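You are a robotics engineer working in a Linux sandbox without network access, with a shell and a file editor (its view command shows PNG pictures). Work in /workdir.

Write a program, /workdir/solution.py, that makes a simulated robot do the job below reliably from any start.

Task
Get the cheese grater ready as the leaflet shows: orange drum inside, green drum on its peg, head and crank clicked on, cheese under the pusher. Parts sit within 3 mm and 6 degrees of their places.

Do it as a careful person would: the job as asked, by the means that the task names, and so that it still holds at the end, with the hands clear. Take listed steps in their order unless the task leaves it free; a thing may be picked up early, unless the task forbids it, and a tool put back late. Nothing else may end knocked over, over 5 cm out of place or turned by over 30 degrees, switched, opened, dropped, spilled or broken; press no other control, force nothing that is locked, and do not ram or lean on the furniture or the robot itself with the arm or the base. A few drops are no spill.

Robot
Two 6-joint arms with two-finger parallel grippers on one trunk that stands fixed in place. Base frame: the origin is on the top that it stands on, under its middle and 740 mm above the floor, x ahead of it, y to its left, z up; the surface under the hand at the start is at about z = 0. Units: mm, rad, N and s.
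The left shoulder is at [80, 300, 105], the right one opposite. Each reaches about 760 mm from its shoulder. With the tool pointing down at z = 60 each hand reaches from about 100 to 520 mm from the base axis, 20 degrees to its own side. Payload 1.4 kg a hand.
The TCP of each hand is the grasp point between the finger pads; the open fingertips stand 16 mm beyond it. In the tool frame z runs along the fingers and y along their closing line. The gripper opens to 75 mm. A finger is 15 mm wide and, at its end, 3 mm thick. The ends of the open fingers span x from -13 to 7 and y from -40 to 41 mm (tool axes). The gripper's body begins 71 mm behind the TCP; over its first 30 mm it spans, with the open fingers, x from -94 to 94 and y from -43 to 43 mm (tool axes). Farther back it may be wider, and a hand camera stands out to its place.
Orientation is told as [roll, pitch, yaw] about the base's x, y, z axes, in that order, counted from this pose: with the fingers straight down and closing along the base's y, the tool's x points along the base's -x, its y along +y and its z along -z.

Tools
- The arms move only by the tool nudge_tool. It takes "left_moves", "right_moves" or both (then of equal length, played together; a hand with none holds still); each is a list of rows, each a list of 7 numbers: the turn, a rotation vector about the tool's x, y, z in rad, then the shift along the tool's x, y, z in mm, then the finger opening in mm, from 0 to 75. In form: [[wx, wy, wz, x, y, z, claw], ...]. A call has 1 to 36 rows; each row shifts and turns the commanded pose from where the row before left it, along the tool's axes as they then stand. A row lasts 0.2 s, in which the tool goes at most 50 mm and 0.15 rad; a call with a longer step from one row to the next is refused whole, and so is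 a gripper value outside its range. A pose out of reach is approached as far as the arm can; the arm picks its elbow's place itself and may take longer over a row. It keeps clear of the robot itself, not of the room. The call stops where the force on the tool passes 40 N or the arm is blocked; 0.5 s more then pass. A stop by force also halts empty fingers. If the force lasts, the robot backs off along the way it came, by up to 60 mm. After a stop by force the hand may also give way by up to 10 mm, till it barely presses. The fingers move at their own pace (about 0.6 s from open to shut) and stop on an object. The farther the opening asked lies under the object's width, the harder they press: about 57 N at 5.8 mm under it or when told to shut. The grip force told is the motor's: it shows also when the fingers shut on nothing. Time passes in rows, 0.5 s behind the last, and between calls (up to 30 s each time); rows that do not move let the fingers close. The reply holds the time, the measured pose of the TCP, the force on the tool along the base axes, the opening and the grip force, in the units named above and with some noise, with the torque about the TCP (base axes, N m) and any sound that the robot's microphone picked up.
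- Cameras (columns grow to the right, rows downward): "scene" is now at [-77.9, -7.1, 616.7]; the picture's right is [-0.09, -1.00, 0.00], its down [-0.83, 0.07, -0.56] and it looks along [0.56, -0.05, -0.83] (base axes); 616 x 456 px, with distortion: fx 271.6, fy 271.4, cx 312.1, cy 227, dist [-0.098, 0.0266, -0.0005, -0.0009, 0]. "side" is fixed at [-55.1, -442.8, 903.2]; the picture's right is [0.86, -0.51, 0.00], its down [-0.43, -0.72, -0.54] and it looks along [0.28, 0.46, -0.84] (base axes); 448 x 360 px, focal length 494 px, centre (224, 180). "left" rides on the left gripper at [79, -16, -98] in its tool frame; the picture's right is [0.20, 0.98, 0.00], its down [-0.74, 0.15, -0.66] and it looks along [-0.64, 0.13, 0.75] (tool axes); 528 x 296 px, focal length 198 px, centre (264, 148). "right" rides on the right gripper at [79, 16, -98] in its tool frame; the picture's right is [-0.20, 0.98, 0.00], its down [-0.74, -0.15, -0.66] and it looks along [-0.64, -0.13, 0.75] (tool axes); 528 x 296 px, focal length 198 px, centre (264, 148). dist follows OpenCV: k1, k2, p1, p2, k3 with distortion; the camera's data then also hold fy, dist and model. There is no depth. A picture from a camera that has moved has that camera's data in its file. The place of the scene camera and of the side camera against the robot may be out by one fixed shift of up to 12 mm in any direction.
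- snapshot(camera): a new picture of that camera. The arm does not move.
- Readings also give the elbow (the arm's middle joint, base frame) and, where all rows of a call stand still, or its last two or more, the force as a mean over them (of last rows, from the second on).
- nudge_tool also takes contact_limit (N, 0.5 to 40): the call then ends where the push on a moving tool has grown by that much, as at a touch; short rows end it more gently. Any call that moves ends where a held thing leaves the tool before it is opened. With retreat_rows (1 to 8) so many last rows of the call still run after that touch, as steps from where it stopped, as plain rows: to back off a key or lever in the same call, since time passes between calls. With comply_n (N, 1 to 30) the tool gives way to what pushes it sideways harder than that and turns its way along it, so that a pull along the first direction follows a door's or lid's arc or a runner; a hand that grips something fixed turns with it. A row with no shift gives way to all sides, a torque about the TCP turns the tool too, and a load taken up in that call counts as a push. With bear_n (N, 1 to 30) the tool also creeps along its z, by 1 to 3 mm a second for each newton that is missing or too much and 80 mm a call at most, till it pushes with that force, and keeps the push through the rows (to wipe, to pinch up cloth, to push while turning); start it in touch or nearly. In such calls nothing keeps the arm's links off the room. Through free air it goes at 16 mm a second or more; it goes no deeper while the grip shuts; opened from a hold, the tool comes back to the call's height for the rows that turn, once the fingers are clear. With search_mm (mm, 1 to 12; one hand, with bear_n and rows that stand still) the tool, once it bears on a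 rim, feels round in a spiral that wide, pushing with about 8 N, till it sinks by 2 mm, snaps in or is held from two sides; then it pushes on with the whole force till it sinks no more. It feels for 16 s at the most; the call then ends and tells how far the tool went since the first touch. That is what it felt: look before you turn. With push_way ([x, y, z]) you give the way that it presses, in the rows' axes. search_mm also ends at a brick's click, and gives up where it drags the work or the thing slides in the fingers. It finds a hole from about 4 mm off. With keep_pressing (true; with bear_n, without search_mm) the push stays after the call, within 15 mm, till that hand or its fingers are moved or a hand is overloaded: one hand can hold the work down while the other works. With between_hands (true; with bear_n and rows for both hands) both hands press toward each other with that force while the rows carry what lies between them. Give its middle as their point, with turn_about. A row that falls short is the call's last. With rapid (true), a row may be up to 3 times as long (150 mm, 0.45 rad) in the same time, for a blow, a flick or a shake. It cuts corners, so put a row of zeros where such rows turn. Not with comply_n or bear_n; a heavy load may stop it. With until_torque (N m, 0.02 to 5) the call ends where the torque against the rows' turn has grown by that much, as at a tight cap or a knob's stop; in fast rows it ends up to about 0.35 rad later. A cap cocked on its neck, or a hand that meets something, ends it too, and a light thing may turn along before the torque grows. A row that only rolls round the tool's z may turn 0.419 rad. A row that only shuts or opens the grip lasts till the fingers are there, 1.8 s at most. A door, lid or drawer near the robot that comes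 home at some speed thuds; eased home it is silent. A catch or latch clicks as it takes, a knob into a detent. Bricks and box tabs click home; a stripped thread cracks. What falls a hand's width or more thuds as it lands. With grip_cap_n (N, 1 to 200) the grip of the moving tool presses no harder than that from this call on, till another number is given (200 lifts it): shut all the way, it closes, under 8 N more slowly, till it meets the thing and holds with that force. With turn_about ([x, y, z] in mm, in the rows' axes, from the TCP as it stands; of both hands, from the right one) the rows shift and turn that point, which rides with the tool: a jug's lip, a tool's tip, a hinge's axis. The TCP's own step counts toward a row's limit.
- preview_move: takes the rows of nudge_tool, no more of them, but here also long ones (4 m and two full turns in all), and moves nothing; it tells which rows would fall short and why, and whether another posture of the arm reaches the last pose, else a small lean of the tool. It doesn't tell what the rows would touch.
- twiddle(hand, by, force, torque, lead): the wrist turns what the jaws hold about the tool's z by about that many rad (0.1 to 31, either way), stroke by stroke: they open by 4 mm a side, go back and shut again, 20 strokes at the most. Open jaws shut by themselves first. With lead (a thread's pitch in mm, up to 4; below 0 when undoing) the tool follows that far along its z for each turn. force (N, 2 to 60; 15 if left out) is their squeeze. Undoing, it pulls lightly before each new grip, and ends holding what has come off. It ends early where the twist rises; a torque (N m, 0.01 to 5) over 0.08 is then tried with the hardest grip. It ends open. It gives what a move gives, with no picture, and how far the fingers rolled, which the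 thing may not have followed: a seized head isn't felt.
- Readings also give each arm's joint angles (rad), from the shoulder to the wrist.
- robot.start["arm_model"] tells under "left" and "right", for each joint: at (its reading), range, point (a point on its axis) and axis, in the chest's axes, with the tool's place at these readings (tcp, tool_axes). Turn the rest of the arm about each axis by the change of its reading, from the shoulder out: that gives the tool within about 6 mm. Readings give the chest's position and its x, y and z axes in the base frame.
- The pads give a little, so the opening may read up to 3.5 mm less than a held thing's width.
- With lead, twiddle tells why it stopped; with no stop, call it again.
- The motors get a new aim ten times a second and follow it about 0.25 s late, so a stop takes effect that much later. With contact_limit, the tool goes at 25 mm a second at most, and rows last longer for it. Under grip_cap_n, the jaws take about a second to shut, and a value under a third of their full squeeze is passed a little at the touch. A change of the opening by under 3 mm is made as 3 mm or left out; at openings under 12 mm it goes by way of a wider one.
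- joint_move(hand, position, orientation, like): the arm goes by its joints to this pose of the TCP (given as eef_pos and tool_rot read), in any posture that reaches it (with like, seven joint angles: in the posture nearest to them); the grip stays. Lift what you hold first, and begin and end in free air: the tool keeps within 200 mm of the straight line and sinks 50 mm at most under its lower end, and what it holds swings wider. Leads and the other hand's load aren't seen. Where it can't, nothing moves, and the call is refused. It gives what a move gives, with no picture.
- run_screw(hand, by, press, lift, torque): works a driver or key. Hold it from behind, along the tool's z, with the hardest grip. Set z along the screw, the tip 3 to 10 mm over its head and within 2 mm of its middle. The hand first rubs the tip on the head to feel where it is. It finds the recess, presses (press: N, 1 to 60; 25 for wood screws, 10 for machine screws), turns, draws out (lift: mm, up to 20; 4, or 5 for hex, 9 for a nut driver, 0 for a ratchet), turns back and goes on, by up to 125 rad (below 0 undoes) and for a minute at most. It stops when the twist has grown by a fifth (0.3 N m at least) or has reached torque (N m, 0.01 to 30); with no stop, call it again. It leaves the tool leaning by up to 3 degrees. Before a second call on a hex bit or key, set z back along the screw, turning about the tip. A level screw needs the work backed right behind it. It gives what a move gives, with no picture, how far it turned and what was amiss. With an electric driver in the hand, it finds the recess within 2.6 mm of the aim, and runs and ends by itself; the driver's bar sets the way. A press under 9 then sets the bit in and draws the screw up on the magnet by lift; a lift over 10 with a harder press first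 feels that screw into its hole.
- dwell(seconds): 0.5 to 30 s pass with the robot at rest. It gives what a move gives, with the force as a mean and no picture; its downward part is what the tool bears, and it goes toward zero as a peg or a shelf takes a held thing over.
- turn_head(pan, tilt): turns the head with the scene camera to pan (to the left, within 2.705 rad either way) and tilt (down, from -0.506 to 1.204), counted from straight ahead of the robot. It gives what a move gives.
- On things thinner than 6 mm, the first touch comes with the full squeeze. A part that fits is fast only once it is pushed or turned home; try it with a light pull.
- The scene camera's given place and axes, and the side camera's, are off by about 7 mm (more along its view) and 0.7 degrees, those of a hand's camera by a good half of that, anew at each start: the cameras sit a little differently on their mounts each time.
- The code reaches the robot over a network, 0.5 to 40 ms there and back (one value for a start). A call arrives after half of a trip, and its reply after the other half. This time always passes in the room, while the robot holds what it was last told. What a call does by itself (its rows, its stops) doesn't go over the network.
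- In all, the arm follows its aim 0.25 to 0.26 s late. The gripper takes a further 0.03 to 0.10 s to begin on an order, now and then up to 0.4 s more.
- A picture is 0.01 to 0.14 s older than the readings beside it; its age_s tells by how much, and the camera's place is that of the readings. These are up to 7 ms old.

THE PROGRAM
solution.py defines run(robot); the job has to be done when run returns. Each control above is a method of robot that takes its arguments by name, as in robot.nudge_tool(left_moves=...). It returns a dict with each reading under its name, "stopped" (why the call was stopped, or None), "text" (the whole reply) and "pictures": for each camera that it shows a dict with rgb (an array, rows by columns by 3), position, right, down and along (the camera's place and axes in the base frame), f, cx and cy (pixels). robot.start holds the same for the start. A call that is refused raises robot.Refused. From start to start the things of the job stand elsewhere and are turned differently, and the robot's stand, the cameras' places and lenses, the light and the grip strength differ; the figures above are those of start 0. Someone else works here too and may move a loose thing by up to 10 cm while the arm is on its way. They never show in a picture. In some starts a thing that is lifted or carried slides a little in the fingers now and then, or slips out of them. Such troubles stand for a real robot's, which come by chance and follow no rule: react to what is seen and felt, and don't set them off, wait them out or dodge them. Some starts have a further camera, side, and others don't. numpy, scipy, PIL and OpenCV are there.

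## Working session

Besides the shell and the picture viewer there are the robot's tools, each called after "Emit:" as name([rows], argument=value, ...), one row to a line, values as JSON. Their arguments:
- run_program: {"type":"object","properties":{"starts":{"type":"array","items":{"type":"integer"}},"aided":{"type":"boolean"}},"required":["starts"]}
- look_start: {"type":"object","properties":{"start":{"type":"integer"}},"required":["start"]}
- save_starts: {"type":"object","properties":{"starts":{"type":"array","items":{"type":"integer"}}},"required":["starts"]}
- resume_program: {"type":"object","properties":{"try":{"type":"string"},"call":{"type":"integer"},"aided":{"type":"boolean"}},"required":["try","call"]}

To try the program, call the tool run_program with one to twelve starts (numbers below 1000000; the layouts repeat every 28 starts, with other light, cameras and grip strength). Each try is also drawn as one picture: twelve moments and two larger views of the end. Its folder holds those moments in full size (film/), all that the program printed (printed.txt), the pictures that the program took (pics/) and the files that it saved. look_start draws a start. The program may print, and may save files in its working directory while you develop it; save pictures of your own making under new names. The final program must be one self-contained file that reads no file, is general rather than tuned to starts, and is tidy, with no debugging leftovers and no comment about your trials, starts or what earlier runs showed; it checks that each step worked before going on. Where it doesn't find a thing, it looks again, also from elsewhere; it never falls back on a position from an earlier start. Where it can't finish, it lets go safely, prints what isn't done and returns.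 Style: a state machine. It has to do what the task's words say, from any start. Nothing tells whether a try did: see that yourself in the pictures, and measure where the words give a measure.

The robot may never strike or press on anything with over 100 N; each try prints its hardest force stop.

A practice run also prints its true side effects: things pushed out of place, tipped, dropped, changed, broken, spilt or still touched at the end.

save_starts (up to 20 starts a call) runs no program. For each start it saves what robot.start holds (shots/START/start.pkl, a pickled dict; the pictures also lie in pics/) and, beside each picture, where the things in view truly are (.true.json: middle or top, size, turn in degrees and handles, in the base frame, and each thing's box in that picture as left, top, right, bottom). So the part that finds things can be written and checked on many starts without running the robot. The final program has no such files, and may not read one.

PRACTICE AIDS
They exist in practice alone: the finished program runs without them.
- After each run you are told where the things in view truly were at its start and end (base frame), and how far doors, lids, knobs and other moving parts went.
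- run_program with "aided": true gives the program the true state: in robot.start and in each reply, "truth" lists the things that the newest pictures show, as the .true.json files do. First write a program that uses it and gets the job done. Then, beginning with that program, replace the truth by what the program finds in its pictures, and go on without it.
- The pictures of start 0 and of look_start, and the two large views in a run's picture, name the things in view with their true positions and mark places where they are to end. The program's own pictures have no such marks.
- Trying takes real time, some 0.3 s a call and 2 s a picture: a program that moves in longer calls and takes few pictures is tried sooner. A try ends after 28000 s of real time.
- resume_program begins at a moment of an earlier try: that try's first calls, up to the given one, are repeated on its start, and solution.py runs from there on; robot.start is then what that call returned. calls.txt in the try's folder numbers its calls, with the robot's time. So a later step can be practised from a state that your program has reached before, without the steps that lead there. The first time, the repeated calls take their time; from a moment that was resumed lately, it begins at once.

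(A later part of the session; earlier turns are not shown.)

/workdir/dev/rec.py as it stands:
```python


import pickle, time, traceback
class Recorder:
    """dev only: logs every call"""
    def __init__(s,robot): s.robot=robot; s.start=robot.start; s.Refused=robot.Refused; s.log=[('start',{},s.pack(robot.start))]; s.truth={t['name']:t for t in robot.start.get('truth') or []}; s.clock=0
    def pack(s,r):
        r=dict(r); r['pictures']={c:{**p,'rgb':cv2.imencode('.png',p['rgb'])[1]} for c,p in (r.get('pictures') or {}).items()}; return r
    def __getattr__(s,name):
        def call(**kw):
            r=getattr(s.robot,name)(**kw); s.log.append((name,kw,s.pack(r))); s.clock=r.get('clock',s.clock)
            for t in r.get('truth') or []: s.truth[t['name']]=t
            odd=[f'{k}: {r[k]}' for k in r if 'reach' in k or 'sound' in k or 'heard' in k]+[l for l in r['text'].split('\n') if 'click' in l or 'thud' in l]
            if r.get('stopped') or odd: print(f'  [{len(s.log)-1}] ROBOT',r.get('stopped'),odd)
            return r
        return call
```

Emit:
run_program(starts=[173,174,175,176,177,178,179,180,181,182,183,194])

```text
start 173: the program ran to its end; ended at 815 s after 492 calls; force stops 0; side effects: none; picture: runs/041_start173/film.png
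truly, at the start (base frame, mm): grater stand middle [206.0, -83.0, 64.0], turned 0.0 degrees; catch cup middle [383.0, 127.0, 41.0], turned -89.0 degrees; coarse drum middle [199.0, 221.0, 73.0], turned -74.0 degrees; fine drum middle [351.0, -219.0, 73.0], turned 89.0 degrees; cheddar cube middle [254.0, -398.0, 30.0], turned 25.0 degrees; food pusher middle [343.0, 272.0, 44.0], turned 32.0 degrees; grater head middle [277.0, 80.0, 83.0], turned -86.0 degrees; grater crank middle [192.0, -257.0, 35.0], turned -9.0 degrees; short beech board middle [317.0, -64.0, 6.0], turned -89.0 degrees; cheese grater leaflet middle [602.0, -88.0, 133.0], turned -87.0 degrees
truly, at the end (base frame, mm): grater stand middle [299.0, -27.0, 66.0], turned -104.0 degrees; catch cup middle [277.0, 28.0, 59.0], turned -98.0 degrees; coarse drum middle [257.0, -52.0, 155.0], turned 167.0 degrees; fine drum middle [343.0, -73.0, 91.0], turned 120.0 degrees; cheddar cube middle [254.0, -59.0, 200.0], turned 166.0 degrees; food pusher middle [255.0, -57.0, 250.0], turned -103.0 degrees; grater head middle [258.0, -51.0, 168.0], turned -103.0 degrees; grater crank middle [241.0, -119.0, 124.0], turned 160.0 degrees; short beech board middle [317.0, -64.0, 6.0], turned -89.0 degrees
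The grater is ready.

start 174: the program ran to its end; ended at 888 s after 490 calls; force stops 0; side effects: none; picture: runs/041_start174/film.png
truly, at the start (base frame, mm): grater stand middle [206.0, -90.0, 64.0], turned 96.0 degrees; catch cup middle [410.0, -7.0, 41.0], turned -157.0 degrees; coarse drum middle [107.0, 161.0, 27.0], turned -104.0 degrees; fine drum middle [360.0, -187.0, 73.0], turned -90.0 degrees; cheddar cube middle [340.0, -359.0, 30.0], turned -12.0 degrees; food pusher middle [438.0, 323.0, 44.0], turned 123.0 degrees; grater head middle [288.0, 119.0, 83.0], turned 150.0 degrees; grater crank middle [269.0, -330.0, 35.0], turned -61.0 degrees; cheese grater leaflet middle [606.0, -120.0, 133.0], turned -88.0 degrees; short beech board middle [335.0, -25.0, 6.0], turned -90.0 degrees
truly, at the end (base frame, mm): grater stand middle [316.0, 6.0, 66.0], turned -103.0 degrees; catch cup middle [292.0, 62.0, 59.0], turned -138.0 degrees; coarse drum middle [274.0, -19.0, 155.0], turned 167.0 degrees; fine drum middle [360.0, -39.0, 91.0], turned -75.0 degrees; cheddar cube middle [274.0, -24.0, 200.0], turned -13.0 degrees; food pusher middle [275.0, -25.0, 250.0], turned 77.0 degrees; grater head middle [275.0, -18.0, 168.0], turned -103.0 degrees; grater crank middle [259.0, -86.0, 124.0], turned -8.0 degrees; short beech board middle [335.0, -25.0, 6.0], turned -90.0 degrees
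The grater is ready.

start 175: the program ran to its end; ended at 923 s after 562 calls; force stops 0; side effects: none; picture: runs/041_start175/film.png
truly, at the start (base frame, mm): grater stand middle [152.0, -135.0, 63.0], turned 3.0 degrees; catch cup middle [372.0, -53.0, 41.0], turned -13.0 degrees; coarse drum middle [158.0, 209.0, 73.0], turned 91.0 degrees; fine drum middle [355.0, -192.0, 73.0], turned 54.0 degrees; cheddar cube middle [250.0, -264.0, 30.0], turned 33.0 degrees; food pusher middle [246.0, 46.0, 44.0], turned 3.0 degrees; grater head middle [152.0, 113.0, 83.0], turned 73.0 degrees; grater crank middle [160.0, -384.0, 35.0], turned 19.0 degrees; short beech board middle [279.0, -89.0, 6.0], turned -88.0 degrees; cheese grater leaflet middle [567.0, -84.0, 133.0], turned -89.0 degrees
truly, at the end (base frame, mm): grater stand middle [293.0, -25.0, 66.0], turned -103.0 degrees; catch cup middle [269.0, 29.0, 59.0], turned -14.0 degrees; coarse drum middle [252.0, -51.0, 155.0], turned 167.0 degrees; fine drum middle [337.0, -71.0, 91.0], turned 69.0 degrees; cheddar cube middle [250.0, -57.0, 200.0], turned 167.0 degrees; food pusher middle [249.0, -57.0, 250.0], turned 77.0 degrees; grater head middle [252.0, -50.0, 168.0], turned -103.0 degrees; grater crank middle [236.0, -118.0, 124.0], turned -12.0 degrees; short beech board middle [279.0, -89.0, 6.0], turned -88.0 degrees
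take: the pusher is not where it was
The grater is ready.

start 176: the program ran to its end; ended at 1219 s after 532 calls; force stops 0; side effects: none; picture: runs/041_start176/film.png
truly, at the start (base frame, mm): grater stand middle [223.0, -158.0, 66.0], turned 91.0 degrees; catch cup middle [353.0, 28.0, 41.0], turned -92.0 degrees; coarse drum middle [270.0, 176.0, 73.0], turned 160.0 degrees; fine drum middle [334.0, -338.0, 73.0], turned -102.0 degrees; cheddar cube middle [289.0, -538.0, 25.0], turned -140.0 degrees; food pusher middle [244.0, 67.0, 44.0], turned -79.0 degrees; grater head middle [537.0, 148.0, 43.0], turned 116.0 degrees; grater crank middle [228.0, -343.0, 35.0], turned -65.0 degrees; short beech board middle [277.0, -159.0, 6.0], turned -92.0 degrees; cheese grater leaflet middle [547.0, -178.0, 133.0], turned -91.0 degrees
truly, at the end (base frame, mm): grater stand middle [280.0, -24.0, 66.0], turned -102.0 degrees; catch cup middle [457.0, -441.0, 29.0], turned 37.0 degrees; coarse drum middle [270.0, 176.0, 73.0], turned 160.0 degrees; fine drum middle [304.0, -299.0, 73.0], turned -90.0 degrees; cheddar cube middle [289.0, -538.0, 25.0], turned -140.0 degrees; food pusher middle [427.0, 267.0, 32.0], turned 0.0 degrees; grater head middle [537.0, 148.0, 43.0], turned 116.0 degrees; grater crank middle [228.0, -343.0, 35.0], turned -65.0 degrees; short beech board middle [277.0, -159.0, 6.0], turned -92.0 degrees; cheese grater leaflet middle [547.0, -178.0, 133.0], turned -91.0 degrees
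fit: stopped in row 14 (right hand): the held thing left the tool; the commanded pose is now the measured one
choose: no way to grip and place the cup
choose: no way to grip and place the cup
choose: no way to grip and place the cup
choose: no way to grip and place the cup
choose: no way to grip and place the cup
choose: no way to grip and place the cup
choose: no way to grip and place the cup
choose: no way to grip and place the cup
choose: no way to grip and place the cup
choose: no way to grip and place the cup
choose: no way to grip and place the cup
choose: no way to grip and place the cup
choose: no way to grip and place the cup
Not done: cup, green drum, head, orange drum, crank, cheese, pusher

start 177: the program ran to its end; ended at 750 s after 437 calls; force stops 0; side effects: none; picture: runs/041_start177/film.png
truly, at the start (base frame, mm): grater stand middle [204.0, -89.0, 64.0], turned -4.0 degrees; catch cup middle [401.0, 147.0, 41.0], turned -90.0 degrees; coarse drum middle [324.0, 402.0, 28.0], turned 171.0 degrees; fine drum middle [373.0, -205.0, 73.0], turned -26.0 degrees; cheddar cube middle [413.0, -322.0, 30.0], turned 63.0 degrees; food pusher middle [145.0, 270.0, 21.0], turned -153.0 degrees; grater head middle [271.0, 154.0, 83.0], turned -90.0 degrees; grater crank middle [257.0, -363.0, 35.0], turned -118.0 degrees; short beech board middle [331.0, -43.0, 6.0], turned -90.0 degrees; cheese grater leaflet middle [589.0, 21.0, 133.0], turned -92.0 degrees
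truly, at the end (base frame, mm): grater stand middle [312.0, -31.0, 66.0], turned -104.0 degrees; catch cup middle [289.0, 23.0, 59.0], turned -155.0 degrees; coarse drum middle [270.0, -56.0, 155.0], turned -13.0 degrees; fine drum middle [356.0, -78.0, 91.0], turned -11.0 degrees; cheddar cube middle [269.0, -61.0, 200.0], turned 168.0 degrees; food pusher middle [270.0, -61.0, 250.0], turned 77.0 degrees; grater head middle [270.0, -55.0, 168.0], turned -103.0 degrees; grater crank middle [254.0, -123.0, 124.0], turned -84.0 degrees; short beech board middle [331.0, -43.0, 6.0], turned -90.0 degrees
set_aside: stopped in row 18 (right hand): the held thing left the tool; the commanded pose is now the measured one
The grater is ready.

start 178: the program ran to its end; ended at 819 s after 500 calls; force stops 0; side effects: none; picture: runs/041_start178/film.png
truly, at the start (base frame, mm): grater stand middle [230.0, -100.0, 66.0], turned -121.0 degrees; catch cup middle [379.0, 119.0, 41.0], turned -88.0 degrees; coarse drum middle [221.0, 212.0, 73.0], turned -171.0 degrees; fine drum middle [423.0, -249.0, 73.0], turned 41.0 degrees; cheddar cube middle [462.0, -346.0, 30.0], turned 171.0 degrees; food pusher middle [436.0, 241.0, 44.0], turned -64.0 degrees; grater head middle [181.0, 117.0, 83.0], turned 92.0 degrees; grater crank middle [183.0, -302.0, 35.0], turned 11.0 degrees; short beech board middle [315.0, -74.0, 6.0], turned -88.0 degrees; cheese grater leaflet middle [598.0, -55.0, 133.0], turned -91.0 degrees
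truly, at the end (base frame, mm): grater stand middle [312.0, -51.0, 66.0], turned -103.0 degrees; catch cup middle [288.0, 3.0, 59.0], turned -117.0 degrees; coarse drum middle [270.0, -76.0, 155.0], turned 167.0 degrees; fine drum middle [356.0, -96.0, 91.0], turned 66.0 degrees; cheddar cube middle [268.0, -81.0, 200.0], turned -102.0 degrees; food pusher middle [270.0, -84.0, 250.0], turned -103.0 degrees; grater head middle [270.0, -76.0, 168.0], turned -103.0 degrees; grater crank middle [254.0, -143.0, 123.0], turned 57.0 degrees; short beech board middle [315.0, -74.0, 6.0], turned -88.0 degrees
fit: the head has shifted too far in the fingers
The grater is ready.

start 179: the program ran to its end; ended at 877 s after 519 calls; force stops 0; side effects: none; picture: runs/041_start179/film.png
truly, at the start (base frame, mm): grater stand middle [310.0, -123.0, 66.0], turned 89.0 degrees; catch cup middle [405.0, 65.0, 41.0], turned -90.0 degrees; coarse drum middle [240.0, 204.0, 73.0], turned 173.0 degrees; fine drum middle [354.0, -281.0, 73.0], turned -146.0 degrees; cheddar cube middle [315.0, -369.0, 30.0], turned 116.0 degrees; food pusher middle [392.0, 208.0, 44.0], turned 170.0 degrees; grater head middle [253.0, 51.0, 83.0], turned -123.0 degrees; grater crank middle [310.0, -473.0, 35.0], turned 30.0 degrees; short beech board middle [335.0, -125.0, 6.0], turned -90.0 degrees; cheese grater leaflet middle [611.0, -77.0, 133.0], turned -88.0 degrees
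truly, at the end (base frame, mm): grater stand middle [323.0, -22.0, 66.0], turned -103.0 degrees; catch cup middle [300.0, 32.0, 59.0], turned -91.0 degrees; coarse drum middle [281.0, -48.0, 155.0], turned -16.0 degrees; fine drum middle [368.0, -69.0, 91.0], turned -115.0 degrees; cheddar cube middle [279.0, -54.0, 200.0], turned 168.0 degrees; food pusher middle [278.0, -55.0, 250.0], turned 78.0 degrees; grater head middle [281.0, -47.0, 168.0], turned -102.0 degrees; grater crank middle [266.0, -115.0, 123.0], turned 134.0 degrees; short beech board middle [335.0, -125.0, 6.0], turned -90.0 degrees
The grater is ready.

start 180: the program ran to its end; ended at 978 s after 590 calls; force stops 0; side effects: none; picture: runs/041_start180/film.png
truly, at the start (base frame, mm): grater stand middle [191.0, -60.0, 63.0], turned 173.0 degrees; catch cup middle [418.0, 66.0, 41.0], turned -24.0 degrees; coarse drum middle [222.0, 372.0, 73.0], turned 162.0 degrees; fine drum middle [442.0, -139.0, 73.0], turned -10.0 degrees; cheddar cube middle [406.0, -269.0, 30.0], turned -151.0 degrees; food pusher middle [410.0, 485.0, 21.0], turned 163.0 degrees; grater head middle [302.0, 115.0, 83.0], turned 5.0 degrees; grater crank middle [243.0, -220.0, 35.0], turned -178.0 degrees; short beech board middle [335.0, 75.0, 6.0], turned -90.0 degrees; cheese grater leaflet middle [595.0, 34.0, 133.0], turned -89.0 degrees; green napkin middle [424.0, -660.0, 17.0], its own corners [[508.0, -719.0, 3.0], [439.0, -671.0, 1.0], [324.0, -587.0, 1.0], [425.0, -709.0, 40.0]], 19% lying open; red napkin middle [179.0, -669.0, 19.0], its own corners [[229.0, -734.0, 1.0], [243.0, -616.0, 2.0], [156.0, -545.0, 1.0], [120.0, -793.0, 1.0]], 32% lying open
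truly, at the end (base frame, mm): grater stand middle [318.0, -26.0, 66.0], turned -103.0 degrees; catch cup middle [293.0, 29.0, 59.0], turned -38.0 degrees; coarse drum middle [276.0, -50.0, 155.0], turned -13.0 degrees; fine drum middle [362.0, -73.0, 91.0], turned 5.0 degrees; cheddar cube middle [275.0, -57.0, 200.0], turned -102.0 degrees; food pusher middle [275.0, -56.0, 250.0], turned 77.0 degrees; grater head middle [276.0, -50.0, 168.0], turned -103.0 degrees; grater crank middle [262.0, -117.0, 124.0], turned -11.0 degrees; short beech board middle [335.0, 75.0, 6.0], turned -90.0 degrees; red napkin middle [179.0, -669.0, 19.0], its own corners [[229.0, -734.0, 1.0], [243.0, -616.0, 2.0], [156.0, -545.0, 1.0], [120.0, -793.0, 1.0]], 32% lying open
fit: a pose is out of the right arm's reach
The grater is ready.

start 181: the program ran to its end; ended at 747 s after 450 calls; force stops 0; side effects: none; picture: runs/041_start181/film.png
truly, at the start (base frame, mm): grater stand middle [296.0, -148.0, 66.0], turned -89.0 degrees; catch cup middle [354.0, 61.0, 41.0], turned 103.0 degrees; coarse drum middle [275.0, 172.0, 73.0], turned 126.0 degrees; fine drum middle [361.0, -344.0, 73.0], turned -93.0 degrees; cheddar cube middle [366.0, -467.0, 30.0], turned 99.0 degrees; food pusher middle [416.0, 279.0, 21.0], turned -3.0 degrees; grater head middle [187.0, 6.0, 83.0], turned -12.0 degrees; grater crank middle [247.0, -345.0, 35.0], turned -125.0 degrees; short beech board middle [316.0, -147.0, 6.0], turned -89.0 degrees; cheese grater leaflet middle [601.0, -185.0, 133.0], turned -85.0 degrees
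truly, at the end (base frame, mm): grater stand middle [307.0, -28.0, 66.0], turned -103.0 degrees; catch cup middle [284.0, 27.0, 59.0], turned 77.0 degrees; coarse drum middle [266.0, -53.0, 155.0], turned 167.0 degrees; fine drum middle [352.0, -74.0, 91.0], turned -48.0 degrees; cheddar cube middle [264.0, -59.0, 200.0], turned 167.0 degrees; food pusher middle [266.0, -60.0, 250.0], turned -103.0 degrees; grater head middle [267.0, -52.0, 168.0], turned -102.0 degrees; grater crank middle [250.0, -121.0, 124.0], turned 172.0 degrees; short beech board middle [316.0, -147.0, 6.0], turned -89.0 degrees
The grater is ready.

start 182: the program ran to its end; ended at 688 s after 410 calls; force stops 0; side effects: none; picture: runs/041_start182/film.png
truly, at the start (base frame, mm): grater stand middle [302.0, 14.0, 66.0], turned -3.0 degrees; catch cup middle [405.0, 165.0, 41.0], turned -90.0 degrees; coarse drum middle [560.0, 329.0, 28.0], turned -78.0 degrees; fine drum middle [443.0, -192.0, 73.0], turned 115.0 degrees; cheddar cube middle [225.0, -279.0, 30.0], turned 126.0 degrees; food pusher middle [288.0, 301.0, 44.0], turned 47.0 degrees; grater head middle [275.0, 172.0, 83.0], turned -90.0 degrees; grater crank middle [274.0, -186.0, 35.0], turned -115.0 degrees; short beech board middle [335.0, -25.0, 6.0], turned -90.0 degrees; cheese grater leaflet middle [619.0, -20.0, 133.0], turned -91.0 degrees
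truly, at the end (base frame, mm): grater stand middle [312.0, -24.0, 66.0], turned -103.0 degrees; catch cup middle [288.0, 30.0, 59.0], turned -153.0 degrees; coarse drum middle [270.0, -49.0, 155.0], turned 166.0 degrees; fine drum middle [355.0, -69.0, 91.0], turned 130.0 degrees; cheddar cube middle [268.0, -54.0, 200.0], turned 1.0 degrees; food pusher middle [267.0, -55.0, 250.0], turned -103.0 degrees; grater head middle [270.0, -48.0, 168.0], turned -104.0 degrees; grater crank middle [252.0, -115.0, 124.0], turned 161.0 degrees; short beech board middle [335.0, -25.0, 6.0], turned -90.0 degrees
The grater is ready.

start 183: the program ran to its end; ended at 872 s after 522 calls; force stops 0; side effects: none; picture: runs/041_start183/film.png
truly, at the start (base frame, mm): grater stand middle [197.0, 2.0, 63.0], turned -5.0 degrees; catch cup middle [375.0, 184.0, 41.0], turned -97.0 degrees; coarse drum middle [325.0, 300.0, 73.0], turned 155.0 degrees; fine drum middle [441.0, -74.0, 73.0], turned 24.0 degrees; cheddar cube middle [206.0, -170.0, 30.0], turned 160.0 degrees; food pusher middle [427.0, 268.0, 44.0], turned -177.0 degrees; grater head middle [213.0, 218.0, 83.0], turned -167.0 degrees; grater crank middle [424.0, -364.0, 35.0], turned 56.0 degrees; short beech board middle [340.0, -21.0, 6.0], turned -91.0 degrees; cheese grater leaflet middle [613.0, -65.0, 133.0], turned -88.0 degrees
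truly, at the end (base frame, mm): grater stand middle [332.0, -3.0, 66.0], turned -103.0 degrees; catch cup middle [308.0, 52.0, 59.0], turned -61.0 degrees; coarse drum middle [290.0, -29.0, 155.0], turned -13.0 degrees; fine drum middle [376.0, -50.0, 91.0], turned 36.0 degrees; cheddar cube middle [290.0, -36.0, 200.0], turned -102.0 degrees; food pusher middle [290.0, -35.0, 250.0], turned 78.0 degrees; grater head middle [290.0, -28.0, 168.0], turned -103.0 degrees; grater crank middle [275.0, -96.0, 123.0], turned 144.0 degrees; short beech board middle [340.0, -21.0, 6.0], turned -91.0 degrees
take: the cup is not where it was
The grater is ready.

start 194: the program ran to its end; ended at 951 s after 551 calls; force stops 0; side effects: none; picture: runs/041_start194/film.png
truly, at the start (base frame, mm): grater stand middle [283.0, -119.0, 66.0], turned -8.0 degrees; catch cup middle [404.0, 67.0, 41.0], turned -92.0 degrees; coarse drum middle [206.0, 212.0, 73.0], turned 86.0 degrees; fine drum middle [366.0, -281.0, 73.0], turned -9.0 degrees; cheddar cube middle [250.0, -417.0, 30.0], turned 134.0 degrees; food pusher middle [535.0, 232.0, 21.0], turned -56.0 degrees; grater head middle [352.0, 384.0, 43.0], turned 37.0 degrees; grater crank middle [198.0, -256.0, 35.0], turned -173.0 degrees; short beech board middle [326.0, -120.0, 6.0], turned -92.0 degrees; cheese grater leaflet middle [615.0, -120.0, 133.0], turned -91.0 degrees; long beech board middle [305.0, -125.0, -154.0], turned -90.0 degrees
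truly, at the end (base frame, mm): grater stand middle [323.0, 7.0, 66.0], turned -103.0 degrees; catch cup middle [299.0, 61.0, 59.0], turned -123.0 degrees; coarse drum middle [281.0, -18.0, 155.0], turned -14.0 degrees; fine drum middle [366.0, -40.0, 91.0], turned 36.0 degrees; cheddar cube middle [280.0, -24.0, 200.0], turned -15.0 degrees; food pusher middle [280.0, -26.0, 250.0], turned -105.0 degrees; grater head middle [281.0, -18.0, 168.0], turned -105.0 degrees; grater crank middle [264.0, -84.0, 123.0], turned 23.0 degrees; short beech board middle [326.0, -120.0, 6.0], turned -92.0 degrees
take: the fingers missed the head
The grater is ready.
```

View /workdir/runs/041_start176/film.png

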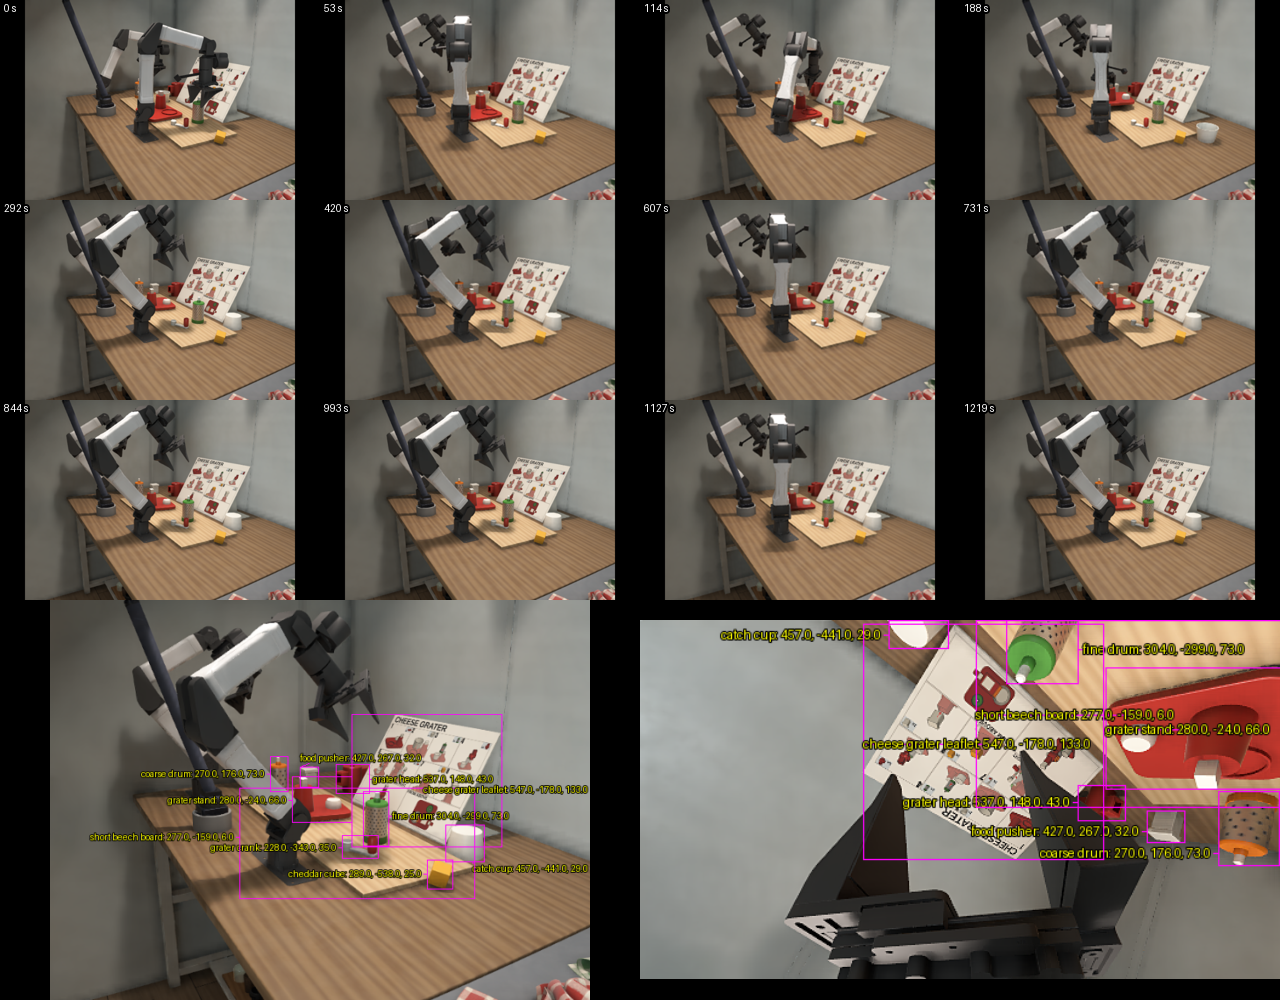

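```bash
cd /workdir; wc -l p/*; cat dev/build.sh
```

```text
    21 p/00_head.py
   187 p/10_geometry.py
   389 p/20_shapes.py
   136 p/30_body.py
   108 p/40_pictures.py
   291 p/45_world.py
   178 p/50_finding.py
   158 p/60_space.py
   352 p/65_plans.py
   338 p/70_skills.py
   156 p/80_job.py
     2 p/90_run.py
  2316 total
#!/bin/bash
# build.sh [final]
cd /workdir; cat p/*.py > solution.py
[ "$1" = final ] || cat dev/rec.py dev/tail.py >> solution.py
python3 -m py_compile solution.py && wc -l solution.py
```

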